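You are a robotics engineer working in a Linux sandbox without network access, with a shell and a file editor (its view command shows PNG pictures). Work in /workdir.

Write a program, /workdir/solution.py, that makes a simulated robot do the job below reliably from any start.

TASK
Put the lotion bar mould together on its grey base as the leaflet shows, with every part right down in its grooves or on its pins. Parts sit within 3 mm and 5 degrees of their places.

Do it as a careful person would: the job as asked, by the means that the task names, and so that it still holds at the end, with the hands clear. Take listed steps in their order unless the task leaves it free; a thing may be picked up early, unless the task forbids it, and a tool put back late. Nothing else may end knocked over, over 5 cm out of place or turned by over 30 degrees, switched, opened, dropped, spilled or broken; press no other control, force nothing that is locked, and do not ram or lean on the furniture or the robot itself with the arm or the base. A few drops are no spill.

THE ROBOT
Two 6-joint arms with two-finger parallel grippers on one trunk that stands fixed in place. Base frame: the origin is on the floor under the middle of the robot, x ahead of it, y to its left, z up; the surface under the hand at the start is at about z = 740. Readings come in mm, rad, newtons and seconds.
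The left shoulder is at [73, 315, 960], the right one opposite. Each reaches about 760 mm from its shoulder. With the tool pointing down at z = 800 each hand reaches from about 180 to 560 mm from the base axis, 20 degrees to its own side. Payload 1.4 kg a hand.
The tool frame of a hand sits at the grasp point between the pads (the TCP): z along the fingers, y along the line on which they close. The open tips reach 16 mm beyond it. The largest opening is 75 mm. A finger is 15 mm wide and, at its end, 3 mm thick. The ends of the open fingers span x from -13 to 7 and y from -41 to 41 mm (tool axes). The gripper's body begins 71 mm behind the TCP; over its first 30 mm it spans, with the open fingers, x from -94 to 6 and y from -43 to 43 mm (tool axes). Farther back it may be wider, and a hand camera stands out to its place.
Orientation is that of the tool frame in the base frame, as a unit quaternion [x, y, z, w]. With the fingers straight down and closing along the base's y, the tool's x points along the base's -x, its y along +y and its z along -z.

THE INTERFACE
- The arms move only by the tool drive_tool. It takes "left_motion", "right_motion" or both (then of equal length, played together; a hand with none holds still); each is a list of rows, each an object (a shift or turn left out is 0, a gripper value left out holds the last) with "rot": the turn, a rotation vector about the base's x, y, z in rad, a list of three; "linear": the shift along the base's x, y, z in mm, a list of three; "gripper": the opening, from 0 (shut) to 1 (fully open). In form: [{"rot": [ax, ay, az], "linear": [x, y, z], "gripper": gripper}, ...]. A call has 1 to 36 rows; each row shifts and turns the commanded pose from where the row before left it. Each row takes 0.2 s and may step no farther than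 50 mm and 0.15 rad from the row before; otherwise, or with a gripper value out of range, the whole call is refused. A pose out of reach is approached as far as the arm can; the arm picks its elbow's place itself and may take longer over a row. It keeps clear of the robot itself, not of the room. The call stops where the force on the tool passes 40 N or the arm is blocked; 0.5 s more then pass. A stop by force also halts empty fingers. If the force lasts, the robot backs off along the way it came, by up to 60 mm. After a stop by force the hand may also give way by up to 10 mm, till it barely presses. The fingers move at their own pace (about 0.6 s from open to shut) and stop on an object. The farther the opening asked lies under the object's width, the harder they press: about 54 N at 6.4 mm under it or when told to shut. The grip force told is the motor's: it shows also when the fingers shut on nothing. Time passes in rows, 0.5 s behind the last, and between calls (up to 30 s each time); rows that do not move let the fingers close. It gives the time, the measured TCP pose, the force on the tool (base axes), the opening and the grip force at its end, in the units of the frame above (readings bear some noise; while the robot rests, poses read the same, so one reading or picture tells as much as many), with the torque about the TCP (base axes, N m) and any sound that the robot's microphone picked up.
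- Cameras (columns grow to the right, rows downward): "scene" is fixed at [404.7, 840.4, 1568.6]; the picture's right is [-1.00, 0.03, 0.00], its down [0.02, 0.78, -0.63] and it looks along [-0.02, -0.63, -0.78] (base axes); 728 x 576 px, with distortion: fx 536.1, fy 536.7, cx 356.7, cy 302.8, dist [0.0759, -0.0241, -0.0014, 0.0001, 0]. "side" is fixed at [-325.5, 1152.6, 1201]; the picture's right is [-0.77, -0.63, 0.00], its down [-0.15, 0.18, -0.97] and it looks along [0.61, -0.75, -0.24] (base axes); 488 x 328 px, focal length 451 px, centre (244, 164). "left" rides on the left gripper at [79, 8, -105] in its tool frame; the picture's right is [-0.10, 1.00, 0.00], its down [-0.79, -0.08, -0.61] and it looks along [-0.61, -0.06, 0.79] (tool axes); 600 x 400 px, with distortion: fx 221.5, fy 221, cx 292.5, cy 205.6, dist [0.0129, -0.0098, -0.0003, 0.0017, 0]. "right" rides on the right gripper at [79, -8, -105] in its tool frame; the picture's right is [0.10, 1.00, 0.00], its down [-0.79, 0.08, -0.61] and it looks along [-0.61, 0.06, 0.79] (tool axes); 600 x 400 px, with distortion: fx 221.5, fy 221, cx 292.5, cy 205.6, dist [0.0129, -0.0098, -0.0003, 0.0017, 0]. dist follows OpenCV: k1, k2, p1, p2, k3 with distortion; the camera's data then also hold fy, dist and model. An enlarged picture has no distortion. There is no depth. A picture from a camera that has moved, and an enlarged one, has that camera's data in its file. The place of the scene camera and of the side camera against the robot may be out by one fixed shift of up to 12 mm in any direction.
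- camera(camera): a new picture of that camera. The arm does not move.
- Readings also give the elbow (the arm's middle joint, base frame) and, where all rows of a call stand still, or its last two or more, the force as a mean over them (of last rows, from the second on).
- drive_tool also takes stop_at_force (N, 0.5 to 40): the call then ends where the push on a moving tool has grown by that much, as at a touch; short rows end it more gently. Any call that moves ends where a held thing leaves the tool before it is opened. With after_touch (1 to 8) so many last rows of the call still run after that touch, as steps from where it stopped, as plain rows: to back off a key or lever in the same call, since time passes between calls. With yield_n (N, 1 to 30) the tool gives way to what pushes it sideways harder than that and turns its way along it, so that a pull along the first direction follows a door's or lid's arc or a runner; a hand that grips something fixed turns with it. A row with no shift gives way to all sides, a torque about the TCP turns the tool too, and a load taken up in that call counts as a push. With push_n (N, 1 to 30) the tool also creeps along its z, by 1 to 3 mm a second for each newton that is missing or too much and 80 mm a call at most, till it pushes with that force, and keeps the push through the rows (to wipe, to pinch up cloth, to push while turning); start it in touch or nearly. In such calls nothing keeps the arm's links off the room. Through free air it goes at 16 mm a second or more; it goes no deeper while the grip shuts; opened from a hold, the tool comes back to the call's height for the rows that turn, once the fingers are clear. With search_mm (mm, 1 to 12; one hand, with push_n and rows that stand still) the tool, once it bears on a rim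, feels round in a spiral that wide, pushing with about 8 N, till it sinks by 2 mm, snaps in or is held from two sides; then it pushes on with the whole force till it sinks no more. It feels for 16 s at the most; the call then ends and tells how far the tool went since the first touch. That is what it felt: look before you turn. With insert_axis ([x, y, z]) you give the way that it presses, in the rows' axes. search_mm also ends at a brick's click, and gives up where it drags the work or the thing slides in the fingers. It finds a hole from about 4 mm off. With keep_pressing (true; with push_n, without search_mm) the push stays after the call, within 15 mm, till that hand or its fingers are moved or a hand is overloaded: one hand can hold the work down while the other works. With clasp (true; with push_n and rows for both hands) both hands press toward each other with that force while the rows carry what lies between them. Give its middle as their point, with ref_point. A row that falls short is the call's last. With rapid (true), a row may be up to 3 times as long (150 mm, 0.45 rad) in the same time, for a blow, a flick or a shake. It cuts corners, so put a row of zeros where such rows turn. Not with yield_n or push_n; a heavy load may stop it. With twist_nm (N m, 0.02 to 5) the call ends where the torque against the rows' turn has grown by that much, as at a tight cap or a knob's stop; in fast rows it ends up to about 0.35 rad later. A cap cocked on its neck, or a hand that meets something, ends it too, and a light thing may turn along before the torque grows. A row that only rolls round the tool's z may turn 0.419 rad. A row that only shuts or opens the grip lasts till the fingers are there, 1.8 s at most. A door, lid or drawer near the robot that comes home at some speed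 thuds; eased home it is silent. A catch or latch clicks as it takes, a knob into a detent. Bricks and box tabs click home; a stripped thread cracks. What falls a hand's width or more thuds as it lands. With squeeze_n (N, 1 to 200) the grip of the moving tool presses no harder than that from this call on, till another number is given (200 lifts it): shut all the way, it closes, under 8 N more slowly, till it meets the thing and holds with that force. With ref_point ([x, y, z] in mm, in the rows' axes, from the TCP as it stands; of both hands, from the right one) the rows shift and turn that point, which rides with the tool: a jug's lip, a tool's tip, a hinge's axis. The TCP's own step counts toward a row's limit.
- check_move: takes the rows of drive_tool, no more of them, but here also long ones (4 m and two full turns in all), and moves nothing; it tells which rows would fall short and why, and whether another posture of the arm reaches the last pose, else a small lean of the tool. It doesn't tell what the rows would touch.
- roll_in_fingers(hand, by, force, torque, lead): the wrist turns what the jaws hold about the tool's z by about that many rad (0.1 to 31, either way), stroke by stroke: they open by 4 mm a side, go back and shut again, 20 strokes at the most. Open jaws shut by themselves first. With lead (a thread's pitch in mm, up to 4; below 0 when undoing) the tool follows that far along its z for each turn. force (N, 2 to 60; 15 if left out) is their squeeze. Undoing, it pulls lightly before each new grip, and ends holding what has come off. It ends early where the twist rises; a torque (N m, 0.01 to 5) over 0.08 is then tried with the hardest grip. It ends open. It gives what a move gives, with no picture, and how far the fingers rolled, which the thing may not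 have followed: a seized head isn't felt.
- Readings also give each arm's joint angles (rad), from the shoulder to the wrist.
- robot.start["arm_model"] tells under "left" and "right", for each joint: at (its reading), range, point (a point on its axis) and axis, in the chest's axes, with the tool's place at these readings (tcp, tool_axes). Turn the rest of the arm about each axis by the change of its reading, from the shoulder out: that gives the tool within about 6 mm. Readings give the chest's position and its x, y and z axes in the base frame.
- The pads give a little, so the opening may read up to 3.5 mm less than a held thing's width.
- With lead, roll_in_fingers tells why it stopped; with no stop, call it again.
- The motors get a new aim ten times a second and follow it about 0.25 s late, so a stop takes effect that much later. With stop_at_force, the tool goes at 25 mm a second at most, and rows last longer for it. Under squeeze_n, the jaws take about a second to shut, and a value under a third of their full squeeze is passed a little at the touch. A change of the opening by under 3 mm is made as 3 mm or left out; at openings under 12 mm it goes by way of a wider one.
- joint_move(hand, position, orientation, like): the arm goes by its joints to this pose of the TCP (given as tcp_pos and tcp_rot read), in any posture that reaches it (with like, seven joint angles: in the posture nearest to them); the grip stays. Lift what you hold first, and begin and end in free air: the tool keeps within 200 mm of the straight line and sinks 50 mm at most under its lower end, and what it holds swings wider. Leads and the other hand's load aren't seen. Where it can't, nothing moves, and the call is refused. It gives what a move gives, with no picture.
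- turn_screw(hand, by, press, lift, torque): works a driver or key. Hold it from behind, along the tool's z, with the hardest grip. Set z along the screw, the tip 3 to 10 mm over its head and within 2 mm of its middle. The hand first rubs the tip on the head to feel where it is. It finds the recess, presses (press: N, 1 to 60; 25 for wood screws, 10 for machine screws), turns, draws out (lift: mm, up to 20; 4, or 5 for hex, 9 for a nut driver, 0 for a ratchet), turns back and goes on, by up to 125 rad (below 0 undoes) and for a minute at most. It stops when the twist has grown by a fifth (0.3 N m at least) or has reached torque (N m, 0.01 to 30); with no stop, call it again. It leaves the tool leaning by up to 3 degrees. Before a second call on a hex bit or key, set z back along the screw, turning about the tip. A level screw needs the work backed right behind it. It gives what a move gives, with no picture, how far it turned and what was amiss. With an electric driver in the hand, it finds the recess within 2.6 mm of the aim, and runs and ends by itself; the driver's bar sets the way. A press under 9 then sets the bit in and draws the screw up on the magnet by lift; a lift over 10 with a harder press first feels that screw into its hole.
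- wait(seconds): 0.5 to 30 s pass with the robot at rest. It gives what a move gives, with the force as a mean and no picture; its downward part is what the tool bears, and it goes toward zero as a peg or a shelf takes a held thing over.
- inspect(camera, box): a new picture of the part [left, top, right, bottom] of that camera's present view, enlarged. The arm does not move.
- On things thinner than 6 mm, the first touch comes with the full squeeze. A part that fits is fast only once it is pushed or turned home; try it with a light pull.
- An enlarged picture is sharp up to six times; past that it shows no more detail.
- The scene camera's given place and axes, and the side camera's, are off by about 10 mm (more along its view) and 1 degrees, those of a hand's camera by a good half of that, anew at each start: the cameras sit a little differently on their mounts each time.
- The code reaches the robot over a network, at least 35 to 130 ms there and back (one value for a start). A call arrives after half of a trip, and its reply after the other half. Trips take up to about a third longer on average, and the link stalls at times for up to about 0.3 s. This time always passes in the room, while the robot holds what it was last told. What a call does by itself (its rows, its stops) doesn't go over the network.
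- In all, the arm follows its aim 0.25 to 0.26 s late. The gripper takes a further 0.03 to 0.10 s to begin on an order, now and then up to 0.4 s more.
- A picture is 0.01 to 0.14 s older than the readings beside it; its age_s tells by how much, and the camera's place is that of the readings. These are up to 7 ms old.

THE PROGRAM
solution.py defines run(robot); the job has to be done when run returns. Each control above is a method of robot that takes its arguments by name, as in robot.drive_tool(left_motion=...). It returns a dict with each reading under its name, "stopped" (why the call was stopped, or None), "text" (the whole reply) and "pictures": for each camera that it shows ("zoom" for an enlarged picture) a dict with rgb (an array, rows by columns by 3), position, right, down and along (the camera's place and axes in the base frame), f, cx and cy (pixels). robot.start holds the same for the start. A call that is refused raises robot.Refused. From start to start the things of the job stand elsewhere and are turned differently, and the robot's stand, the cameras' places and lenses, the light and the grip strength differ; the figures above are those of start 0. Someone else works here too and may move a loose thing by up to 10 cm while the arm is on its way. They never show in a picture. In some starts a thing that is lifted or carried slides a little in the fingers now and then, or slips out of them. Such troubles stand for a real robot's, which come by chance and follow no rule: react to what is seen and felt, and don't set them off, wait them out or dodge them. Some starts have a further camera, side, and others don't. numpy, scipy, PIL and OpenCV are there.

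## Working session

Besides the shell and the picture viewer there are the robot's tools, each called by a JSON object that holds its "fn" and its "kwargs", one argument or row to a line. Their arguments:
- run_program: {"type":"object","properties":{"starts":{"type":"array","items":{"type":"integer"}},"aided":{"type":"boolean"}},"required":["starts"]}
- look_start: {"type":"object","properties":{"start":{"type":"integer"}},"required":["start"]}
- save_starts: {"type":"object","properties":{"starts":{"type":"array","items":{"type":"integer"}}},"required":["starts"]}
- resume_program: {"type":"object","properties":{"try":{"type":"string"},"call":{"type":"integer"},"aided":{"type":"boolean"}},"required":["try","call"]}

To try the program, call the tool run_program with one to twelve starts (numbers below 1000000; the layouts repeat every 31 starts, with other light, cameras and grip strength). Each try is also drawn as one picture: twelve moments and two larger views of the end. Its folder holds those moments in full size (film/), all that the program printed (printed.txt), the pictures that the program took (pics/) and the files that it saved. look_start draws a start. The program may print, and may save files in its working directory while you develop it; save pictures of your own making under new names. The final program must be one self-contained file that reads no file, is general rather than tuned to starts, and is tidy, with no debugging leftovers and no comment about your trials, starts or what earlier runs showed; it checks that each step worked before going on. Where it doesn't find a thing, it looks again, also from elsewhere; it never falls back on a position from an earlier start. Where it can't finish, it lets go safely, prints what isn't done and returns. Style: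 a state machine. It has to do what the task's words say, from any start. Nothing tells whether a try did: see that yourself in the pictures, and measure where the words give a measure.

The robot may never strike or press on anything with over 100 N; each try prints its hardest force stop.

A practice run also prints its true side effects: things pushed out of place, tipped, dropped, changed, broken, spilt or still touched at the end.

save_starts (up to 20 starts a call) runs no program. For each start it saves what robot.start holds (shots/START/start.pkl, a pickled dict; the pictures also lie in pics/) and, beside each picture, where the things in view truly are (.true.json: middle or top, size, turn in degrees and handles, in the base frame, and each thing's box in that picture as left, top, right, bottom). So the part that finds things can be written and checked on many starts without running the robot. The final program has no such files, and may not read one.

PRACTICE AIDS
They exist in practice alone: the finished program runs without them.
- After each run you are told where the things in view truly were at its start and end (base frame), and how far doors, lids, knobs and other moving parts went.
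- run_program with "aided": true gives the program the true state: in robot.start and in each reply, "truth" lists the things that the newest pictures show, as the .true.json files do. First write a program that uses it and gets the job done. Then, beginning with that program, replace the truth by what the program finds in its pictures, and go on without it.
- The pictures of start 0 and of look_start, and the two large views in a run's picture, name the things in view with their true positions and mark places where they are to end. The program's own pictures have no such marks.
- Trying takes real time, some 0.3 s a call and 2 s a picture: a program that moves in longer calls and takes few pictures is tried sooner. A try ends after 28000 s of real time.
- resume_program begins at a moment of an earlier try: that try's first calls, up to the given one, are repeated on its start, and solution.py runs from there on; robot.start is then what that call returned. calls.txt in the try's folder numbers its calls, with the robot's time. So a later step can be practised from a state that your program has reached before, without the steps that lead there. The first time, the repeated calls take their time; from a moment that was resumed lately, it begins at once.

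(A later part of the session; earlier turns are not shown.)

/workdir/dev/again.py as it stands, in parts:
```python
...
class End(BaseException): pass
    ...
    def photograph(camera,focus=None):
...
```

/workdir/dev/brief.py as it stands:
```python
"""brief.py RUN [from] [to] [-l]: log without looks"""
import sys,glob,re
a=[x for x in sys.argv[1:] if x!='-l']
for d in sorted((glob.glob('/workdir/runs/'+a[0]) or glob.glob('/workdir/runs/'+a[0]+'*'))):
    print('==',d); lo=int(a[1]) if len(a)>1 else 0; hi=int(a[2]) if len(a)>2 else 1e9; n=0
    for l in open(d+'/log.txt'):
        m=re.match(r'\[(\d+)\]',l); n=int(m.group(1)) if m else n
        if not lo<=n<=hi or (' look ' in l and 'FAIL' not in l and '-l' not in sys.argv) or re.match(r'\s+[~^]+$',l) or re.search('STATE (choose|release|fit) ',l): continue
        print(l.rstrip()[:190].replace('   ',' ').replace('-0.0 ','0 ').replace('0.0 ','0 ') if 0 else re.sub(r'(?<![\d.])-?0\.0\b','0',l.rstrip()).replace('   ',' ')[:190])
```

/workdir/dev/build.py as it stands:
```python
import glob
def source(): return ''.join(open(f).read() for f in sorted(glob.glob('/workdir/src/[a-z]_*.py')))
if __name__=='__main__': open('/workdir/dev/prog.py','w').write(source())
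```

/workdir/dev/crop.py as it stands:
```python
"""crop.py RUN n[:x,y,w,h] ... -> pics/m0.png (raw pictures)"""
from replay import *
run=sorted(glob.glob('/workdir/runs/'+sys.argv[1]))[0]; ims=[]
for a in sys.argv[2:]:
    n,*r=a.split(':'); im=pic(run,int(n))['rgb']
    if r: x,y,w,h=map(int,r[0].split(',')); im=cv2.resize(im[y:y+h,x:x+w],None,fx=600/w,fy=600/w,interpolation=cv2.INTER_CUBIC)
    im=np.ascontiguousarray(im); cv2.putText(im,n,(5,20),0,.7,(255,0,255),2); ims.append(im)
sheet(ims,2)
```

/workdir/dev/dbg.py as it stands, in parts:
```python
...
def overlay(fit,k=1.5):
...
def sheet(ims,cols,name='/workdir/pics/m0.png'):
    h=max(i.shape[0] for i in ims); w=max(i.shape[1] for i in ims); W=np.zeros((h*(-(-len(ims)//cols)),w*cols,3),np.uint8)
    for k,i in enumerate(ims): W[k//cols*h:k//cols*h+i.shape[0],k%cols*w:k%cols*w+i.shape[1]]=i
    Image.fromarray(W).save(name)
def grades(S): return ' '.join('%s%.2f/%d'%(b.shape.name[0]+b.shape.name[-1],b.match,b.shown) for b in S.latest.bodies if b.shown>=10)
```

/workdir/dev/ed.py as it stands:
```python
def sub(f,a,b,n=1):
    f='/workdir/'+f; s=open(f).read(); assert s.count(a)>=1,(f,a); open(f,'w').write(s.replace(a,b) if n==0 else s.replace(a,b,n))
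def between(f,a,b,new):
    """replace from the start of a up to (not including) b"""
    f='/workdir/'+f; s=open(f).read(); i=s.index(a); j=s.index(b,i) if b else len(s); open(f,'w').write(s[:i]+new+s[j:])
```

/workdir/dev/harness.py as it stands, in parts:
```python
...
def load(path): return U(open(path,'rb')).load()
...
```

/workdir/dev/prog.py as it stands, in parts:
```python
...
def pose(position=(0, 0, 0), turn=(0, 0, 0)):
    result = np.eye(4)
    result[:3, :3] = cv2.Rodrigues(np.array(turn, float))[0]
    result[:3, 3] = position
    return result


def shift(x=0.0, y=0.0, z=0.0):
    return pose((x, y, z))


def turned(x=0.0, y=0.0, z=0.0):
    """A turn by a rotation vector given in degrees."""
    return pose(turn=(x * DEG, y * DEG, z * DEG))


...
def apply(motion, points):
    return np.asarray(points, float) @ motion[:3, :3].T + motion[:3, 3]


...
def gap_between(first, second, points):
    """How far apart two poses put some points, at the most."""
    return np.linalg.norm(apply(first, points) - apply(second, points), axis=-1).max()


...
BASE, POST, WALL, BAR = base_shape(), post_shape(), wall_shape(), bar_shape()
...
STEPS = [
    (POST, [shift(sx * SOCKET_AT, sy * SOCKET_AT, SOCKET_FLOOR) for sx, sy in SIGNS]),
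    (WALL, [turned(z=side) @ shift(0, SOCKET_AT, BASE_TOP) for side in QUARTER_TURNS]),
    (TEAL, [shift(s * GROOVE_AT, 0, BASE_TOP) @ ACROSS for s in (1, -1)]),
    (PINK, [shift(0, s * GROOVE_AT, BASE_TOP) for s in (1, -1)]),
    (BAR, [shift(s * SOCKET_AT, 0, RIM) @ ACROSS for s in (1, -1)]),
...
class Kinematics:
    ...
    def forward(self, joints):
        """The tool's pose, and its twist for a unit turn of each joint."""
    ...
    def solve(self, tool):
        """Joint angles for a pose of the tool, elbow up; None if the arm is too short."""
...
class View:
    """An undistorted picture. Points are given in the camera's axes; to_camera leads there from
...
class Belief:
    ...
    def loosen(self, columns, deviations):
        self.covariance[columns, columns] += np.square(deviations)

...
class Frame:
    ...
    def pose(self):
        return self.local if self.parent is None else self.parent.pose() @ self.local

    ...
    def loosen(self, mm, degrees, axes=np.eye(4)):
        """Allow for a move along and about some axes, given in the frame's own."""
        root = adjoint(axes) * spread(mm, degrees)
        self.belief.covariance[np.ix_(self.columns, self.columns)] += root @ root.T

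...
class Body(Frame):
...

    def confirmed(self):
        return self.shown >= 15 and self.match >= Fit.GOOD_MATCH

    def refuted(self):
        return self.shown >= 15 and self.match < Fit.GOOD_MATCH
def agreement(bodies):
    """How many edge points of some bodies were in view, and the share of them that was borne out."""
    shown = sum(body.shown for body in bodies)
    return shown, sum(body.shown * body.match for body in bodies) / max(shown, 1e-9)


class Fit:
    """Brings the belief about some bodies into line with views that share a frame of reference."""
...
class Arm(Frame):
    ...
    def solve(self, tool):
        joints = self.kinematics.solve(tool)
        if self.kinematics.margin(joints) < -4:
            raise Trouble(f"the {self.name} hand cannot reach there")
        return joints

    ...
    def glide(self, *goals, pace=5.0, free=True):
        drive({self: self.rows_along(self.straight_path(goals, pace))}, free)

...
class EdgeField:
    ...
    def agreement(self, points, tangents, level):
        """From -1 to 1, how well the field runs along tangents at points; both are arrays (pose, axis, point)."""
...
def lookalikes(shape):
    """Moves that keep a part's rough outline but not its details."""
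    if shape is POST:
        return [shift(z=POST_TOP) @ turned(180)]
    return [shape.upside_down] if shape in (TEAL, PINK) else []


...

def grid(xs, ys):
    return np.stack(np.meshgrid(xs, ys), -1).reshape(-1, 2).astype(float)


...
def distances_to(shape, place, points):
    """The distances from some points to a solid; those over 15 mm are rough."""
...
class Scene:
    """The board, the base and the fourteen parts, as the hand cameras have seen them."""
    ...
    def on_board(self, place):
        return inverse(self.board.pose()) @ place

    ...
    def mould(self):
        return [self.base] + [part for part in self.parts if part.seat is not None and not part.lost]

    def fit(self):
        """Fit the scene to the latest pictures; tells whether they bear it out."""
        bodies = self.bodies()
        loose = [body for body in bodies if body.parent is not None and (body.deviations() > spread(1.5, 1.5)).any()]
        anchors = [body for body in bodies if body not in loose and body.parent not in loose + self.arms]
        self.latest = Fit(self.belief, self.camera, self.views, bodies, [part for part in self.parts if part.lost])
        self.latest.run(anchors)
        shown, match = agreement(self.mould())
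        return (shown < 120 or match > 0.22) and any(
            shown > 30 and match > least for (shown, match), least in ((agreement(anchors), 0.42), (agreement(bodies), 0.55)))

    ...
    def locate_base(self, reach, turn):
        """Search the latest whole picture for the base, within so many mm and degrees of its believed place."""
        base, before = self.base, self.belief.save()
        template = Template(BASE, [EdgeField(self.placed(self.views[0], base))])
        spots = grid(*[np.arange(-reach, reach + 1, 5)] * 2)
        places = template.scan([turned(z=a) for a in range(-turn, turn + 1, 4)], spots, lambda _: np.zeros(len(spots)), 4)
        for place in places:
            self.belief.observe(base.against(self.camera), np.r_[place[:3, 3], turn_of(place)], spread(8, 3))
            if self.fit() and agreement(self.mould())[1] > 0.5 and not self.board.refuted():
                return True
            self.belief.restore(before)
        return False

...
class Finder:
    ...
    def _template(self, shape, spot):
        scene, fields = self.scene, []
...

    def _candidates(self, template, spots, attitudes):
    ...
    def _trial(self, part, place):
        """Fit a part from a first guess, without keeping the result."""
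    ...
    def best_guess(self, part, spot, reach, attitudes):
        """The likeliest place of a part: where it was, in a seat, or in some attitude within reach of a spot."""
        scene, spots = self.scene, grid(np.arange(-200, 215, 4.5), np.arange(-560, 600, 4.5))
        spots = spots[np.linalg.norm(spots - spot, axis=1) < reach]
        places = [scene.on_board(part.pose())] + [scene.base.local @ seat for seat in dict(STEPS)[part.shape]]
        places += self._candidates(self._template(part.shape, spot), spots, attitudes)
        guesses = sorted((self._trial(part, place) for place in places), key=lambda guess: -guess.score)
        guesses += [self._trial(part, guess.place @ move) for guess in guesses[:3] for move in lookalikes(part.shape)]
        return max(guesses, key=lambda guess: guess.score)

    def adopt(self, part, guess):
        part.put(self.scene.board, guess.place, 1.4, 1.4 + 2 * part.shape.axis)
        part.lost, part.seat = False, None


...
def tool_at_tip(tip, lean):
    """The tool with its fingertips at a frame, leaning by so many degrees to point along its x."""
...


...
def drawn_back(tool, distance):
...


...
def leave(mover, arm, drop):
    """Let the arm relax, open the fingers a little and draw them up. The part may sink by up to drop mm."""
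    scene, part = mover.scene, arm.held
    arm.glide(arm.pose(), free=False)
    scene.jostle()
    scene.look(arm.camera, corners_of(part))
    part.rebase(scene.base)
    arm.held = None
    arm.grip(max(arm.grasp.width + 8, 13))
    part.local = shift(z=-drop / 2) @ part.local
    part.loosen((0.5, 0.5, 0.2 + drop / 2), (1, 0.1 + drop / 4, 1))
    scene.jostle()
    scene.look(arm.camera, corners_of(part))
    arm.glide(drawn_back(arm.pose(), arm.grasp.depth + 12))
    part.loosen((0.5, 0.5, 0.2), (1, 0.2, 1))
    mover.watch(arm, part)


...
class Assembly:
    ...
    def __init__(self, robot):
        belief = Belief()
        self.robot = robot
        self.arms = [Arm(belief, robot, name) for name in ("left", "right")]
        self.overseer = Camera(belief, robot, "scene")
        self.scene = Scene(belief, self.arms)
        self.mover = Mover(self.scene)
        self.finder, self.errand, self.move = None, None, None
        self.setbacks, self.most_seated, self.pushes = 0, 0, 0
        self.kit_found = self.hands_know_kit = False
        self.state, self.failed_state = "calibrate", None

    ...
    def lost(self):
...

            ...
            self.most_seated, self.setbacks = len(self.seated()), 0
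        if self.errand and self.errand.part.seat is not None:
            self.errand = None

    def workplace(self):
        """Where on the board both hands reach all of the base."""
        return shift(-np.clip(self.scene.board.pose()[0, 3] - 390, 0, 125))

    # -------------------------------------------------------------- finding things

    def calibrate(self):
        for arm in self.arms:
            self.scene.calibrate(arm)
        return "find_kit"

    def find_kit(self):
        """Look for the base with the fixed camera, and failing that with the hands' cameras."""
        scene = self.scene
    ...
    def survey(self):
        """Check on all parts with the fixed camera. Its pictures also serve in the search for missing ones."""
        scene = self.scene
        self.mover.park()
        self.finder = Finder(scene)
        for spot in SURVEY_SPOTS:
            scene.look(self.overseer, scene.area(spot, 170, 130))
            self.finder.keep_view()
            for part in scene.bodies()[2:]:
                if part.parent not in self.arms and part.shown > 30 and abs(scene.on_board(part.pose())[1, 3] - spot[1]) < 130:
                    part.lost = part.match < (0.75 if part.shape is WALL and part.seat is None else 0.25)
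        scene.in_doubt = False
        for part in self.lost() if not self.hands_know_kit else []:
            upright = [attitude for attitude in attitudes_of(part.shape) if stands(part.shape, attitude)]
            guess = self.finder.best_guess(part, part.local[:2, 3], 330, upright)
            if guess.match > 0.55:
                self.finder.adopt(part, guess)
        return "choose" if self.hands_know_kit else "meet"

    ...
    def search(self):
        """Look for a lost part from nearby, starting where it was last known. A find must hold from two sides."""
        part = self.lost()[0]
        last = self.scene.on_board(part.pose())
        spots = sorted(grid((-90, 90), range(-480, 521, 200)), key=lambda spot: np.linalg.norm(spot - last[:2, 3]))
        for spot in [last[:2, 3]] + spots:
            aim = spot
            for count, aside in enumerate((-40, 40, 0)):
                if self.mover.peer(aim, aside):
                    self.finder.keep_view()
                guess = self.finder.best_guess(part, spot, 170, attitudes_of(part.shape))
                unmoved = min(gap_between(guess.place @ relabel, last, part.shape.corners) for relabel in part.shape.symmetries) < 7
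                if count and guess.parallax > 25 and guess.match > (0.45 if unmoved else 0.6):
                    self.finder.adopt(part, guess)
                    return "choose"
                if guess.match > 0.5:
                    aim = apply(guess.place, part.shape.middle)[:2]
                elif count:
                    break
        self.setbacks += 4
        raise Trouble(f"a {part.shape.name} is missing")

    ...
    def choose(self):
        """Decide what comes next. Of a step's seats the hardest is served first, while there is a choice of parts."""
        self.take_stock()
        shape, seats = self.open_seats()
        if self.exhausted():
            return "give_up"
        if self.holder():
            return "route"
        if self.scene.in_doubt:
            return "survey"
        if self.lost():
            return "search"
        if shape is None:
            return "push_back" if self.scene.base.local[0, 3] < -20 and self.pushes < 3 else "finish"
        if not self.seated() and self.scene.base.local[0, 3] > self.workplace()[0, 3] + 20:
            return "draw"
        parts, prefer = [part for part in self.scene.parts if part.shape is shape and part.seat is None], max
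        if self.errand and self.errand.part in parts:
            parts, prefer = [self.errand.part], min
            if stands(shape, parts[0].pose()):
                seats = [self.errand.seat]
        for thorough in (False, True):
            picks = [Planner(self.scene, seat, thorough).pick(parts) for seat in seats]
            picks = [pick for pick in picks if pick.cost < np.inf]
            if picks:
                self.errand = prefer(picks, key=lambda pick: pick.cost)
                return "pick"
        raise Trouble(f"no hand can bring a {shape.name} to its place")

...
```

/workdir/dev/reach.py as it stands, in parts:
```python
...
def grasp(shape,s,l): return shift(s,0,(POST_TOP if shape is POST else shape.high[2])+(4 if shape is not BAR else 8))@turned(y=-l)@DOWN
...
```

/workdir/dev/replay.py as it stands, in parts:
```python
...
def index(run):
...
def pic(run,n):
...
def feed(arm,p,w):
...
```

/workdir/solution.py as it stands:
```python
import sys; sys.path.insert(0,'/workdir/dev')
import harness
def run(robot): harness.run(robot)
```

```bash
cd /workdir; cat > /tmp/e3.py <<'EOF'
import sys; sys.path.insert(0,'/workdir/dev')
from ed import *
f='src/f_scene.py'
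between(f,'''        places = [scene.on_board(part.pose())] + [scene.base.local''','''    def adopt(''','''        expected = [scene.on_board(part.pose())] + [scene.base.local @ seat for seat in dict(STEPS)[part.shape]]
        guesses = [self._trial(part, place) for place in expected]
        guesses = [guess._replace(score=guess.score * (1.5 if same_place(part.shape, guess.place, place) else 1))
                   for guess, place in zip(guesses, expected)]
        guesses += [self._trial(part, place) for place in self._candidates(self._template(part.shape, spot), spots, attitudes)]
        guesses.sort(key=lambda guess: -guess.score)
        guesses += [self._trial(part, guess.place @ move) for guess in guesses[:3] for move in lookalikes(part.shape)]
        return max(guesses, key=lambda guess: guess.score)

''')
sub(f,'''def grid(xs, ys):''','''def same_place(shape, first, second):
    return min(gap_between(first @ relabel, second, shape.corners) for relabel in shape.symmetries) < 7


def grid(xs, ys):''')
sub(f,'''    def fit(self):
        """Fit the scene''','''    def locked_in(self, part):
        """Whether a seated part has one of a later step against it, and so cannot have left."""
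        order = list(dict(STEPS))
        return part.seat is not None and any(
            distances_to(part.shape, part.seat, apply(other.seat, np.r_[other.shape.corners, other.shape.core])).min() < 7
            for other in self.mould()[1:] if order.index(other.shape) > order.index(part.shape))

    def fit(self):
        """Fit the scene''')
f='src/i_machine.py'
sub(f,'''                    part.lost = part.match < (0.75 if part.shape is WALL and part.seat is None else 0.25)
''','''                    least = 0.75 if part.shape is WALL and part.seat is None else 0.25
                    part.lost = part.match < least and not scene.locked_in(part)
''')
sub(f,'''        part = self.lost()[0]
''','''        part = self.lost()[-1 - self.vain_searches % len(self.lost())]
''')
sub(f,'''                unmoved = min(gap_between(guess.place @ relabel, last, part.shape.corners) for relabel in part.shape.symmetries) < 7
                if count and guess.parallax > 25 and guess.match > (0.45 if unmoved else 0.6):
''','''                if count and guess.parallax > 25 and guess.match > (0.45 if same_place(part.shape, guess.place, last) else 0.6):
''')
sub(f,'''        self.setbacks += 4
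''','''        self.setbacks, self.vain_searches = self.setbacks + 4, self.vain_searches + 1
''')
sub(f,'''        self.setbacks, self.most_seated, self.pushes = 0, 0, 0
''','''        self.setbacks = self.most_seated = self.pushes = self.vain_searches = 0
''')
sub(f,'''            return "push_back" if self.scene.base.local[0, 3] < -20 and self.pushes < 3 else "finish"
''','''            return self.wind_up()
''')
sub(f,'''            arm.glide(drawn_back(arm.pose(), arm.grasp.depth + 12))
        return "finish"
''','''            arm.glide(drawn_back(arm.pose(), arm.grasp.depth + 12))
        return self.wind_up()
''')
sub(f,'''    # -------------------------------------------------------------- finding things
''','''    def wind_up(self):
        """The state that comes after the last part."""
        return "push_back" if self.scene.base.local[0, 3] < -20 and self.pushes < 3 else "finish"

    # -------------------------------------------------------------- finding things
''')
sub('src/d_filter.py','''    def confirmed(self):
        return self.shown >= 15 and self.match >= Fit.GOOD_MATCH

''','')
EOF
python3 /tmp/e3.py; grep -n "confirmed" src/*.py dev/*.py | grep -v prog.py | head; python3 dev/build.py; cd dev; python3 dev/brief.py 025_start4 0 20 -l 2>/dev/null || python3 brief.py 025_start4 0 30 -l | cut -c1-200; python3 brief.py 025_start10 600 700 -l | grep -v "move to" | cut -c1-170 | head -40
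```

```text
== /workdir/runs/025_start4
[0] STATE calibrate t=0 real=0
[2] STATE find_kit t=0 real=2
[4] locate scene True be0.97/106 bd0.90/217 ct0.97/16 ct0.96/34 ct0.90/16 ct0.97/34 wl0.94/46 wl0.71/62 wl0.76/83 wl0.90/92 tr0.99/25 pr0.88/14 tr1.00/10 pr0.90/15 lr0.98/22 lr0.98/48
[4] STATE survey t=4 real=7
[6] look s  be0.98/298 bd0.89/525 ct0.87/70 ct0.91/104 ct0.92/72 ct0.91/97 wl0.88/260 wl0.78/279 wl0.78/300 wl0.88/306 tr0.99/24 pr0.87/13 tr0.99/10 pr0.88/12 lr0.98/23 lr0.98/48
[8] look s  be0.98/331 bd0.90/537 ct0.95/57 ct0.92/99 ct0.94/62 ct0.94/92 wl0.88/221 wl0.79/246 wl0.79/268 wl0.88/282 tr1.00/24 pr0.89/13 tr0.99/10 pr0.88/12 lr0.98/22 lr0.98/48
[10] look s  be0.98/259 bd0.92/516 ct0.97/14 ct0.94/41 ct0.96/16 ct0.97/34 wl0.92/42 wl0.72/64 wl0.76/83 wl0.89/94 tr0.99/204 pr0.96/157 tr1.00/149 pr0.88/142 lr0.96/143 lr0.78/214
[12] look s  be0.98/462 bd0.93/493 ct0.97/14 ct0.97/41 ct0.96/16 ct0.97/34 wl0.89/295 wl0.87/239 wl0.78/90 wl0.89/94 tr1.00/176 pr0.93/133 tr0.99/54 pr0.74/30 lr0.98/23 lr0.98/48
[12] STATE meet t=4 real=16
[14] locate left True be0.86/69 bd0.86/120 ct0.75/92 wl0.84/55 wl0.86/115 wl0.78/105 wl0.73/106 tr0.98/20 pr0.74/11 tr0.97/15 pr0.88/22 lr0.96/33
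[15] locate right False be0.86/69 bd0.86/120 ct0.75/92 wl0.84/55 wl0.86/115 wl0.78/105 wl0.73/106 tr0.98/20 pr0.74/11 tr0.97/15 pr0.88/22 lr0.96/33
[15] PRINT Trouble in state meet: the right hand's camera does not see the base
[15] STATE recover t=13 real=25
[15] STATE find_kit t=13 real=25
[17] locate scene True be0.97/107 bd0.90/221 ct0.98/14 ct0.94/41 ct0.96/16 ct0.97/34 wl0.91/42 wl0.72/64 wl0.77/83 wl0.88/94 tr0.99/24 pr0.89/13 tr0.96/10 pr0.88/12 lr0.98/22 lr0.98/48
[17] STATE survey t=20 real=30
[19] look s  be0.98/299 bd0.90/523 ct0.90/70 ct0.89/104 ct0.92/72 ct0.93/97 wl0.87/256 wl0.79/278 wl0.79/300 wl0.88/306 tr0.99/24 pr0.88/13 tr0.97/10 pr0.88/12 lr0.98/22 lr0.98/48
[21] look s  be0.98/329 bd0.90/536 ct0.93/57 ct0.87/99 ct0.93/62 ct0.93/92 wl0.89/219 wl0.78/246 wl0.80/268 wl0.89/284 tr0.99/24 pr0.90/13 tr0.97/10 pr0.88/12 lr0.98/22 lr0.98/48
[23] look s  be0.98/259 bd0.92/518 ct0.98/14 ct0.94/41 ct0.96/16 ct0.97/34 wl0.91/42 wl0.72/64 wl0.77/83 wl0.89/94 tr0.99/210 pr0.97/156 tr1.00/149 pr0.94/141 lr0.96/143 lr0.79/211
[25] look s  be0.98/462 bd0.93/498 ct0.98/14 ct0.94/41 ct0.96/16 ct0.97/34 wl0.87/295 wl0.87/239 wl0.79/90 wl0.89/94 tr1.00/181 pr0.96/130 tr0.99/54 pr0.74/30 lr0.98/23 lr0.98/48
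[25] STATE meet t=20 real=39
[27] locate left True be0.90/62 bd0.91/114 ct0.40/20 ct0.81/72 wl0.90/52 wl0.75/125 wl0.77/108 wl0.75/112 tr0.98/19 tr0.99/22 pr0.93/21 lr0.80/10 lr0.83/35
[28] locate right True be0.55/132 bd0.87/275 wl0.94/17 wl0.98/18 tr0.81/54 pr0.97/98 tr0.93/73 pr0.93/75 lr0.86/81
[28] STATE draw t=28 real=44
[30] look l  be0.94/176 bd0.74/116 wl0.98/59 tip [-85.9  86.3 100.7] w0 (0.1 -0.2 0 | 0 0 0) [5.1, -1.1, 0.2]
== /workdir/runs/025_start10
[602] look l  bd0.83/578 ct0.27/127 ct0.55/34 ct0.45/11 wl0.49/123 wl0.96/276 wl0.98/261 wl0.98/181 tr0.60/165 pr0.99/221 tr0.72/283 pr0.98/208 lr0.50/80 lr0.86/66 tip [ 
[605] look l  bd0.79/549 ct0.25/130 ct0.56/32 wl0.53/89 wl0.93/282 wl0.98/242 wl0.98/191 tr0.52/157 pr0.98/230 tr0.74/318 pr0.71/200 lr0.78/101 lr0.91/67 tip [ -0.3 -25.4
[608] look l  bd0.77/488 ct0.25/119 ct0.60/25 ct0.47/15 wl0.92/288 wl0.96/206 wl0.98/270 tr0.44/143 pr0.99/217 tr0.71/341 pr0.66/200 lr0.80/82 lr0.98/53 tip [ -2.3 -25.8 
[611] look l  bd0.79/495 ct0.20/120 ct0.73/27 ct0.36/17 wl0.92/299 wl0.98/210 wl0.97/275 tr0.40/156 pr0.62/227 tr0.54/336 pr0.97/109 lr0.82/77 lr0.98/48 tip [ -2.6 -26.3 
[612] STATE route t=596 real=1001
[615] look l  bd0.81/714 ct0.66/28 ct0.70/42 ct0.86/27 wl0.57/133 wl0.88/268 wl0.97/256 wl0.16/68 tr0.33/157 pr0.80/181 tr0.73/240 pr0.91/146 lr0.73/128 lr0.86/92 tip [ -
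[618] look l  bd0.81/760 ct0.72/25 ct0.43/106 ct0.76/31 ct0.79/20 wl0.76/108 wl0.95/259 wl0.96/240 wl0.11/132 tr0.29/166 pr0.98/189 tr0.73/276 pr0.92/151 lr0.65/128 lr0.9
[621] look l  bd0.80/730 ct0.58/19 ct0.41/124 ct0.78/28 ct0.68/26 wl0.67/75 wl0.95/269 wl0.97/235 wl0.98/173 tr0.37/136 pr0.98/196 tr0.72/282 pr0.91/143 lr0.69/126 lr0.95
[624] look l  bd0.80/737 ct0.63/19 ct0.50/116 ct0.79/33 ct0.81/22 wl0.68/76 wl0.95/271 wl0.98/234 wl0.97/188 tr0.35/135 pr0.98/204 tr0.67/289 pr0.91/137 lr0.72/121 lr0.90
[627] look l  bd0.80/741 ct0.71/10 ct0.50/112 ct0.76/32 ct0.81/22 wl0.72/75 wl0.95/279 wl0.98/234 wl0.96/206 tr0.40/137 pr0.98/212 tr0.66/293 pr0.93/131 lr0.76/112 lr0.96
[630] look l  bd0.80/626 ct0.75/122 ct0.73/34 ct0.80/27 wl0.79/72 wl0.93/282 wl0.97/225 wl0.97/233 tr0.57/159 pr0.95/225 tr0.58/307 pr0.95/129 lr0.77/91 lr0.94/64 tip [ -
[633] look l  bd0.78/584 ct0.75/115 ct0.73/35 ct0.84/33 wl0.94/42 wl0.89/285 wl0.94/228 wl0.98/253 tr0.55/153 pr0.89/237 tr0.74/317 pr0.95/115 lr0.62/75 lr0.98/58 tip [ -
[636] look l  bd0.78/485 ct0.81/111 ct0.86/25 ct0.76/16 wl0.91/16 wl0.92/293 wl0.92/205 wl0.97/302 tr0.56/147 pr0.99/235 tr0.72/328 pr0.97/99 lr0.75/56 lr0.98/46 tip [ -3
[639] look l  bd0.78/488 ct0.79/111 ct0.87/25 ct0.81/18 wl0.93/15 wl0.91/290 wl0.89/212 wl0.96/313 tr0.56/145 pr0.99/216 tr0.61/324 pr0.98/96 lr0.77/58 lr0.98/48 tip [ -3
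[642] look l  bd0.79/474 ct0.77/117 ct0.86/22 ct0.75/18 wl0.92/13 wl0.91/283 wl0.87/207 wl0.96/313 tr0.58/138 pr0.98/216 tr0.64/320 pr0.93/189 lr0.80/56 lr0.98/48 tip [ -
[645] look l  bd0.79/611 ct0.77/155 ct0.83/32 ct0.78/20 wl0.92/89 wl0.90/280 wl0.97/235 wl0.97/248 tr0.54/136 pr0.92/214 tr0.61/305 pr0.97/194 lr0.72/75 lr0.92/64 tip [ -
[645] STATE survey t=625 real=1090
[648] look s  be0.87/205 bd0.86/495 ct0.78/53 ct0.84/53 wl0.86/73 wl0.85/43 wl0.99/196 wl0.98/36 tr0.95/48 pr0.96/124 tr0.99/51 pr0.87/73 lr0.98/52 lr1.00/50
[650] look s  be0.89/161 bd0.83/392 ct0.79/50 ct0.90/17 wl0.98/92 wl0.91/51 wl0.99/152 wl0.99/16 tr0.95/65 pr0.80/77 tr0.99/10 pr0.74/69 lr0.98/52 lr1.00/50
[652] look s  be0.84/94 bd0.88/648 ct0.86/24 ct0.66/33 ct0.90/17 wl0.97/92 wl0.96/200 wl0.99/52 wl0.98/20 tr0.89/51 pr0.85/21 tr0.99/38 pr0.96/79 lr0.80/217 lr0.82/209
[654] look s  be0.87/243 bd0.90/468 ct0.83/17 ct0.72/33 ct0.80/61 ct0.85/58 wl0.94/132 wl0.88/179 wl0.99/224 wl0.98/93 tr0.93/94 pr0.94/147 tr0.77/87 pr0.87/143 lr0.98/52
[654] STATE pick t=632 real=1100 right lock bar at (-0.3 -341.1 8.0 | -0.5 0 -0.1) seat (87.0 0 62.0 | 0 0 90.0) cost 8 approach (-38.2 0 10.9 | 0 -29.0 0) open 32 depth 
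[657] look r  be0.67/84 bd0.74/1047 ct0.58/54 wl0.80/16 lr0.88/171 lr0.75/161 tip [  71.8 -337.3  100.7] w31.3
[660] look r  be0.98/29 bd0.59/938 ct0.67/12 lr0.87/214 lr0.73/278 tip [  73.3 -336.3 26.5] w31.3
[663] look r  be1.00/22 bd0.51/800 lr0.75/217 lr0.64/210 tip [  72.  -336.9  3.1] w31.3
[666] look r  be1.00/22 bd0.52/825 lr0.88/194 lr0.64/253 tip [  72.3 -337.2  2.8] w17.2
[667] STATE route t=648 real=1115
[670] look r  be0.26/120 bd0.85/164 ct0.78/50 ct0.71/25 wl0.80/69 wl0.97/218 wl0.80/85 wl0.45/113 tr0.84/175 pr0.63/103 tr0.47/132 pr0.84/129 lr0.55/195 tip [ 85.1 -33.9 
[673] look r  be0.46/227 bd0.86/163 ct0.71/53 ct0.58/17 wl0.68/66 wl0.87/237 wl0.93/85 wl0.81/81 tr0.81/161 pr0.57/86 tr0.51/99 pr0.90/136 lr0.67/190 tip [ 86.5 -33. 76.6
[676] look r  be0.85/245 bd0.78/160 ct0.67/59 ct0.71/17 wl0.83/48 wl0.89/262 wl0.92/75 wl0.72/71 tr0.81/151 pr0.73/16 tr0.40/88 pr0.90/139 lr0.65/179 tip [ 86.3 -33.7  66
[679] look r  be0.85/237 bd0.81/159 ct0.38/41 ct0.70/17 wl0.92/45 wl0.81/252 wl0.90/65 wl0.70/69 tr0.32/150 pr0.54/16 tr0.41/85 pr0.84/130 lr0.59/170 tip [ 87.  -33. 64.4
[682] look r  be0.84/222 bd0.81/161 ct0.48/62 ct0.58/17 wl0.94/46 wl0.96/263 wl0.87/72 wl0.82/70 tr0.43/153 pr0.69/18 tr0.32/92 pr0.90/137 lr0.66/180 tip [ 87.1 -33.1  62
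[685] look r  be0.80/198 bd0.83/165 ct0.47/71 ct0.72/17 wl0.95/44 wl0.83/253 wl0.89/74 wl0.94/65 tr0.39/148 pr0.54/16 tr0.40/88 pr0.73/135 lr0.61/185 tip [ 87.9 -32.6  60
[688] look r  be0.80/203 bd0.81/163 ct0.55/70 ct0.60/17 wl0.96/43 wl0.85/264 wl0.90/75 wl0.86/65 tr0.45/155 pr0.54/16 tr0.36/89 pr0.83/134 lr0.61/188 tip [ 87.9 -32.6  60
[691] look r  be0.72/137 bd0.77/151 ct0.60/86 ct0.74/18 wl0.89/54 wl0.66/257 wl0.90/73 wl0.93/67 tr0.27/145 pr0.54/17 tr0.42/94 pr0.84/132 lr0.68/204 tip [ 88.5 -32.1  60
[694] look r  be0.23/73 bd0.46/183 ct0.69/74 ct0.64/18 wl0.77/54 wl0.92/284 wl0.95/84 wl0.61/118 tr0.69/160 pr0.52/93 tr0.54/140 pr0.74/156 lr0.76/202 tip [ 89.3 -30.5  8
[694] STATE survey t=672 real=1171
[697] look s  be0.86/212 bd0.85/499 ct0.52/44 ct0.83/53 wl0.37/65 wl0.68/46 wl0.99/203 wl0.98/38 tr0.97/47 pr0.91/124 tr0.97/54 pr0.69/74 lr1.00/50
[699] look s  be0.87/168 bd0.83/396 ct0.56/41 ct0.91/16 wl0.30/85 wl0.83/57 wl0.98/155 wl0.97/18 tr0.97/64 pr0.95/79 tr0.99/12 pr0.52/68 lr1.00/50
```

```bash
cd /workdir; grep -n "locked_in\|vain_searches\|wind_up\|same_place\|def examine\|def line_up\|def recapture" src/*.py | cut -c1-150; python3 dev/build.py; python3 -c "
import sys; sys.path.insert(0,'dev'); import prog; print('ok')"; cat dev/cfg.json; cd dev; python3 crop.py 025_start4 14 15 27 28
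```

```text
src/f_scene.py:124:def same_place(shape, first, second):
src/f_scene.py:185:    def locked_in(self, part):
src/f_scene.py:234:    def recapture(self, start):
src/f_scene.py:413:        guesses = [guess._replace(score=guess.score * (1.5 if same_place(part.shape, guess.place, place) else 1))
src/h_skills.py:279:        def line_up():
src/i_machine.py:19:        self.setbacks = self.most_seated = self.pushes = self.vain_searches = 0
src/i_machine.py:78:    def wind_up(self):
src/i_machine.py:117:                    part.lost = part.match < least and not scene.locked_in(part)
src/i_machine.py:139:        part = self.lost()[-1 - self.vain_searches % len(self.lost())]
src/i_machine.py:148:                if count and guess.parallax > 25 and guess.match > (0.45 if same_place(part.shape, guess.place, last) else 0.6):
src/i_machine.py:155:        self.setbacks, self.vain_searches = self.setbacks + 4, self.vain_searches + 1
src/i_machine.py:173:            return self.wind_up()
src/i_machine.py:243:    def examine(self):
src/i_machine.py:292:        return self.wind_up()
ok
{}
```

View /workdir/pics/m0.png

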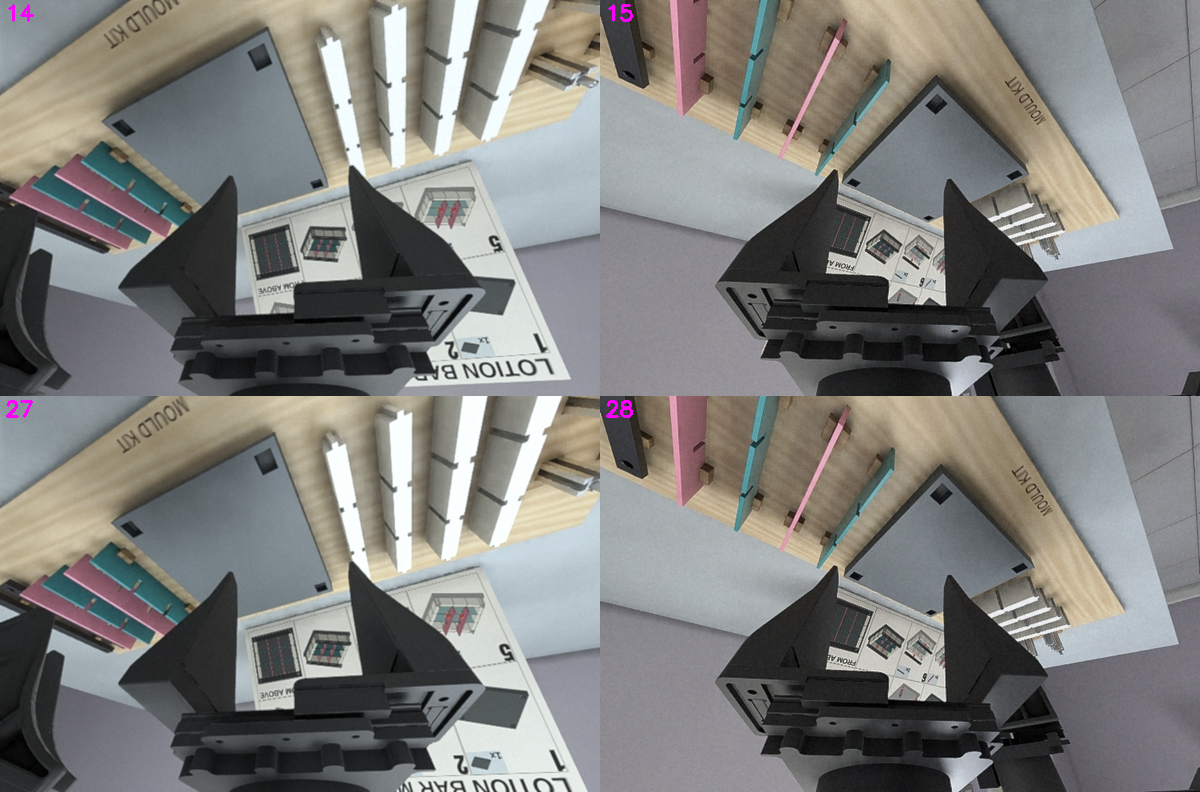

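```bash
cd /workdir/dev; grep -h "locate" ../runs/02[45]_*/log.txt | awk '{print $3,$4,$5}' | sed 's/be//; s/\/.*//' | sort -k3 | head -12; cat > /tmp/t.py <<'EOF'
sys.path.insert(0,'/workdir/dev')
from again import *
run='/workdir/runs/025_start4'
class R: Refused=KeyError; n=0
harness.RB=R; A=harness.load(run+'/ck/0012_meet.pkl'); S=A.scene
f=Scene.fit
def fit(s):
    r=f(s); print(r,harness.grades(s)); return r
Scene.fit=fit
for arm,n in zip(S.arms,(14,15)): feed(arm,pic(run,n),74.8)
for arm,n in zip(S.arms,(14,15)):
    arm.camera.picture=lambda r=None,n=n:View(pic(run,n)); S.photograph(arm.camera); print(S.locate_base(80,8))
EOF
python3 -c "import sys; exec(open('/tmp/t.py').read())" | cut -c1-170
```

```text
left False 
scene False 
left True 0.51
left True 0.53
right True 0.55
right True 0.55
right True 0.56
right True 0.56
left True 0.63
scene True 0.66
scene True 0.67
left True 0.68
True be0.86/70 bd0.84/121 ct0.75/92 wl0.84/55 wl0.86/115 wl0.78/105 wl0.73/107 tr0.98/20 pr0.75/11 tr0.97/15 pr0.88/21 lr0.96/32
True
True be0.50/128 bd0.84/341 wl0.93/15 wl0.91/14 tr0.75/53 pr0.96/82 tr0.88/73 pr0.93/76 lr0.88/82
True be0.50/128 bd0.84/340 wl0.93/16 wl0.91/14 tr0.75/53 pr0.96/80 tr0.88/73 pr0.93/76 lr0.89/82
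True be0.50/128 bd0.86/341 wl0.93/15 wl0.91/14 tr0.75/53 pr0.96/77 tr0.88/73 pr0.93/76 lr0.89/82
True be0.50/128 bd0.84/340 wl0.93/15 wl0.91/14 tr0.75/53 pr0.96/81 tr0.88/73 pr0.93/76 lr0.88/82
False
```

```bash
cd /workdir; grep -H -B3 -A4 "locate \(scene\|left\) False" runs/02[45]_*/log.txt | cut -c1-190 | head -30; grep -h "locate.*True" runs/02[45]_*/log.txt | grep -E "be0\.5" | cut -c1-150
```

```text
runs/024_start7/log.txt-[0] STATE calibrate t=0 real=0 
runs/024_start7/log.txt-[2] STATE find_kit t=0 real=1 
runs/024_start7/log.txt:[4]   locate scene False 
runs/024_start7/log.txt:[6]   locate left False 
runs/024_start7/log.txt-[9]   locate right True be0.88/141 bd0.58/264 wl0.96/41 wl0.94/28 wl0.73/27 tr0.91/74 pr0.77/71 tr0.77/64 pr0.85/68 lr0.85/64 lr0.89/18
runs/024_start7/log.txt-[9] STATE survey t=22 real=18 
runs/024_start7/log.txt-[12]   look s  be0.67/380 bd0.78/315 ct0.76/116 ct0.79/95 ct0.76/107 ct0.79/115 wl0.73/221 wl0.75/225 wl0.76/254 wl0.84/265 tr0.98/19 pr0.88/13 tr0.97/11 pr0.85/12 lr
runs/024_start7/log.txt-[14]   look s  be0.85/245 bd0.79/299 ct0.77/115 ct0.79/94 ct0.79/107 ct0.81/104 wl0.75/248 wl0.85/263 tr0.98/19 pr0.84/13 tr0.97/11 pr0.77/12 lr1.00/40 lr1.00/55
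[14]   locate left True be0.51/112 bd0.93/134 wl0.90/61 wl0.99/56 wl0.93/101 wl0.88/83 tr1.00/16
[15]   locate right True be0.55/144 bd0.92/371 wl0.95/19 wl0.67/11 tr0.89/48 pr0.92/51 tr0.79/61 pr0.91/70 lr0.82/55
[15]   locate right True be0.56/155 bd0.82/211 wl0.93/72 wl0.97/27 wl0.90/16 tr0.68/32 pr0.90/53 tr0.95/74 pr0.93/82 lr0.93/102 lr0.84/51
[14]   locate left True be0.53/159 bd0.97/208 ct0.91/103 wl0.94/80 wl0.80/63 wl0.97/93 tr0.97/15
[15]   locate right True be0.56/155 bd0.84/211 wl1.00/68 wl0.97/27 wl0.91/15 tr0.68/37 pr0.97/38 tr0.98/71 pr0.93/85 lr0.91/101 lr0.88/51
[28]   locate right True be0.55/132 bd0.87/275 wl0.94/17 wl0.98/18 tr0.81/54 pr0.97/98 tr0.93/73 pr0.93/75 lr0.86/81
```

```bash
cd /workdir/dev; cat > /tmp/t.py <<'EOF'
sys.path.insert(0,'/workdir/dev')
from again import *
run='/workdir/runs/024_start7'
class R: Refused=KeyError; n=0
harness.RB=R; A=harness.load(run+'/ck/0002_find_kit.pkl'); S=A.scene
f=Scene.fit; ims=[]
def fit(s):
    r=f(s); print(r,harness.grades(s),harness.vec(s.board.pose())); ims.append(overlay(s.latest,1.0)[0]); return r
Scene.fit=fit
for arm in S.arms:
    arm.joints=arm.kinematics.solve(tool_at_tip(shift(110, 555 * arm.side, 749+210) @ turned(z=40 * arm.side), 0)); arm.reading=arm.kinematics.forward(arm.joints)[0]
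A.overseer.picture=lambda r=None:View(pic(run,4)); S.photograph(A.overseer); S.board.loosen((100,100,0),(0,0,20)); print(S.locate_base(280,32)); sheet(ims[:2],2)
EOF
python3 -c "import sys; exec(open('/tmp/t.py').read())" | cut -c1-220; grep -h "locate scene" ../runs/025_start7/log.txt | cut -c1-150
```

```text
True be0.72/132 bd0.80/149 ct0.93/18 ct0.91/13 ct0.96/21 ct0.86/19 wl0.74/57 wl0.71/60 wl0.73/63 wl0.82/77 tr0.97/18 pr0.85/12 tr0.97/11 pr0.65/12 lr1.00/40 lr1.00/55 (445.8 132.1 751.2 | -0.0 0.0 -0.2)
True
[4]   locate scene True be0.72/130 bd0.82/148 ct0.93/18 ct0.91/13 ct0.91/20 ct0.85/17 wl0.72/57 wl0.72/60 wl0.73/63 wl0.80/76 tr0.97/18 pr0.85/12 tr0.
```

View /workdir/pics/m0.png

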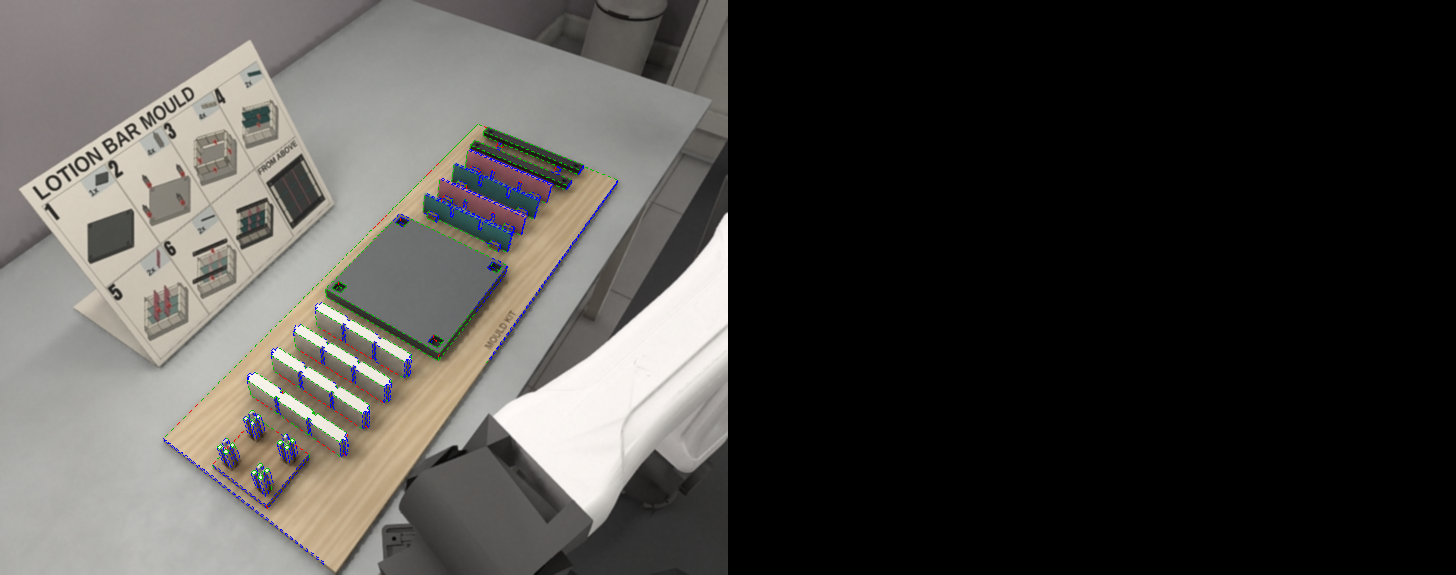

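```bash
cd /workdir; python3 - <<'EOF'
import sys; sys.path.insert(0,'/workdir/dev')
from ed import *
sub('src/f_scene.py','agreement(self.mould())[1] > 0.5 and not','agreement(self.mould())[1] > 0.42 and not')
EOF
python3 dev/build.py; cp solution.py dev/stub.py; cp dev/prog.py solution.py; wc solution.py
```

```text
  2316  12994 112506 solution.py
```

{"fn": "run_program", "kwargs": {
  "starts": [16,18]
}}

```text
start 16: the program ran to its end; ended at 664 s after 731 calls; force stops 0; side effects: none; picture: runs/026_start16/film.png
truly, at the start (base frame, mm): corner post middle [474.0, 422.0, 782.0], turned -90.0 degrees; corner post middle [474.0, 374.0, 782.0], turned -90.0 degrees; corner post middle [530.0, 422.0, 782.0], turned -90.0 degrees; corner post middle [530.0, 374.0, 782.0], turned -90.0 degrees; mould wall middle [502.0, 324.0, 770.0], turned 0.0 degrees; mould wall middle [502.0, 275.0, 770.0], turned 0.0 degrees; mould wall middle [502.0, 226.0, 770.0], turned 0.0 degrees; mould wall middle [502.0, 177.0, 770.0], turned 0.0 degrees; teal divider middle [502.0, -117.0, 770.0], turned 0.0 degrees; teal divider middle [502.0, -213.0, 770.0], turned 0.0 degrees; pink divider middle [502.0, -165.0, 770.0], turned 0.0 degrees; pink divider middle [502.0, -261.0, 770.0], turned 0.0 degrees; lock bar middle [502.0, -311.0, 762.0], turned 0.0 degrees; lock bar middle [502.0, -361.0, 762.0], turned 0.0 degrees
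truly, at the end (base frame, mm): corner post middle [413.0, -59.0, 791.0], turned -89.0 degrees; corner post middle [590.0, -56.0, 791.0], turned -90.0 degrees; corner post middle [411.0, 116.0, 791.0], turned -90.0 degrees; corner post middle [588.0, 118.0, 791.0], turned -89.0 degrees; mould wall middle [412.0, 29.0, 790.0], turned -89.0 degrees; mould wall middle [500.0, 117.0, 790.0], turned 0.0 degrees; mould wall middle [502.0, -58.0, 790.0], turned 1.0 degrees; mould wall middle [589.0, 31.0, 790.0], turned -89.0 degrees; teal divider middle [529.0, 30.0, 790.0], turned 91.0 degrees; teal divider middle [475.0, 30.0, 790.0], turned 91.0 degrees; pink divider middle [501.0, 57.0, 790.0], turned 0.0 degrees; pink divider middle [503.0, 3.0, 790.0], turned 0.0 degrees; lock bar middle [589.0, 30.0, 816.0], turned 91.0 degrees; lock bar middle [412.0, 29.0, 816.0], turned 91.0 degrees
The mould is put together.

start 18: the program ran to its end; ended at 680 s after 755 calls; force stops 0; side effects: none; picture: runs/026_start18/film.png
truly, at the start (base frame, mm): corner post middle [524.0, 372.0, 782.0], turned -90.0 degrees; corner post middle [524.0, 324.0, 782.0], turned -90.0 degrees; corner post middle [580.0, 372.0, 782.0], turned -90.0 degrees; corner post middle [580.0, 324.0, 782.0], turned -90.0 degrees; mould wall middle [552.0, 274.0, 770.0], turned 0.0 degrees; mould wall middle [494.0, 231.0, 770.0], turned 3.0 degrees; mould wall middle [569.0, 176.0, 770.0], turned -4.0 degrees; mould wall middle [552.0, 127.0, 770.0], turned 0.0 degrees; teal divider middle [552.0, -167.0, 770.0], turned 0.0 degrees; teal divider middle [552.0, -263.0, 770.0], turned 0.0 degrees; pink divider middle [552.0, -215.0, 770.0], turned 0.0 degrees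; pink divider middle [552.0, -311.0, 770.0], turned 0.0 degrees; lock bar middle [552.0, -361.0, 762.0], turned 0.0 degrees; lock bar middle [552.0, -411.0, 762.0], turned 0.0 degrees
truly, at the end (base frame, mm): corner post middle [641.0, 65.0, 790.0], turned -90.0 degrees; corner post middle [640.0, -109.0, 790.0], turned -90.0 degrees; corner post middle [467.0, 66.0, 790.0], turned -90.0 degrees; corner post middle [466.0, -108.0, 790.0], turned 180.0 degrees; mould wall middle [466.0, -21.0, 790.0], turned -90.0 degrees; mould wall middle [554.0, 66.0, 790.0], turned 0.0 degrees; mould wall middle [553.0, -109.0, 790.0], turned 0.0 degrees; mould wall middle [641.0, -22.0, 790.0], turned -90.0 degrees; teal divider middle [526.0, -22.0, 790.0], turned 90.0 degrees; teal divider middle [580.0, -22.0, 790.0], turned 90.0 degrees; pink divider middle [553.0, -49.0, 790.0], turned 0.0 degrees; pink divider middle [554.0, 5.0, 790.0], turned 0.0 degrees; lock bar middle [641.0, -22.0, 816.0], turned 89.0 degrees; lock bar middle [466.0, -21.0, 816.0], turned 90.0 degrees
The mould is put together.
```

```bash
cd /workdir; ls runs/026_start16 runs/026_start16/film | head -30; ls runs/026_start16/pics | wc -l; tail -45 runs/026_start16/calls.txt | cut -c1-110 | grep -n "scene" | tail -8; grep -c . runs/026_start16/calls.txt
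```

```text
runs/026_start16:
calls.txt
film
film.png
pics
printed.txt
solution.py

runs/026_start16/film:
00_0s.png
01_29s.png
02_56s.png
03_93s.png
04_123s.png
05_155s.png
06_202s.png
07_255s.png
08_322s.png
09_448s.png
10_563s.png
11_664s.png
966
731
```

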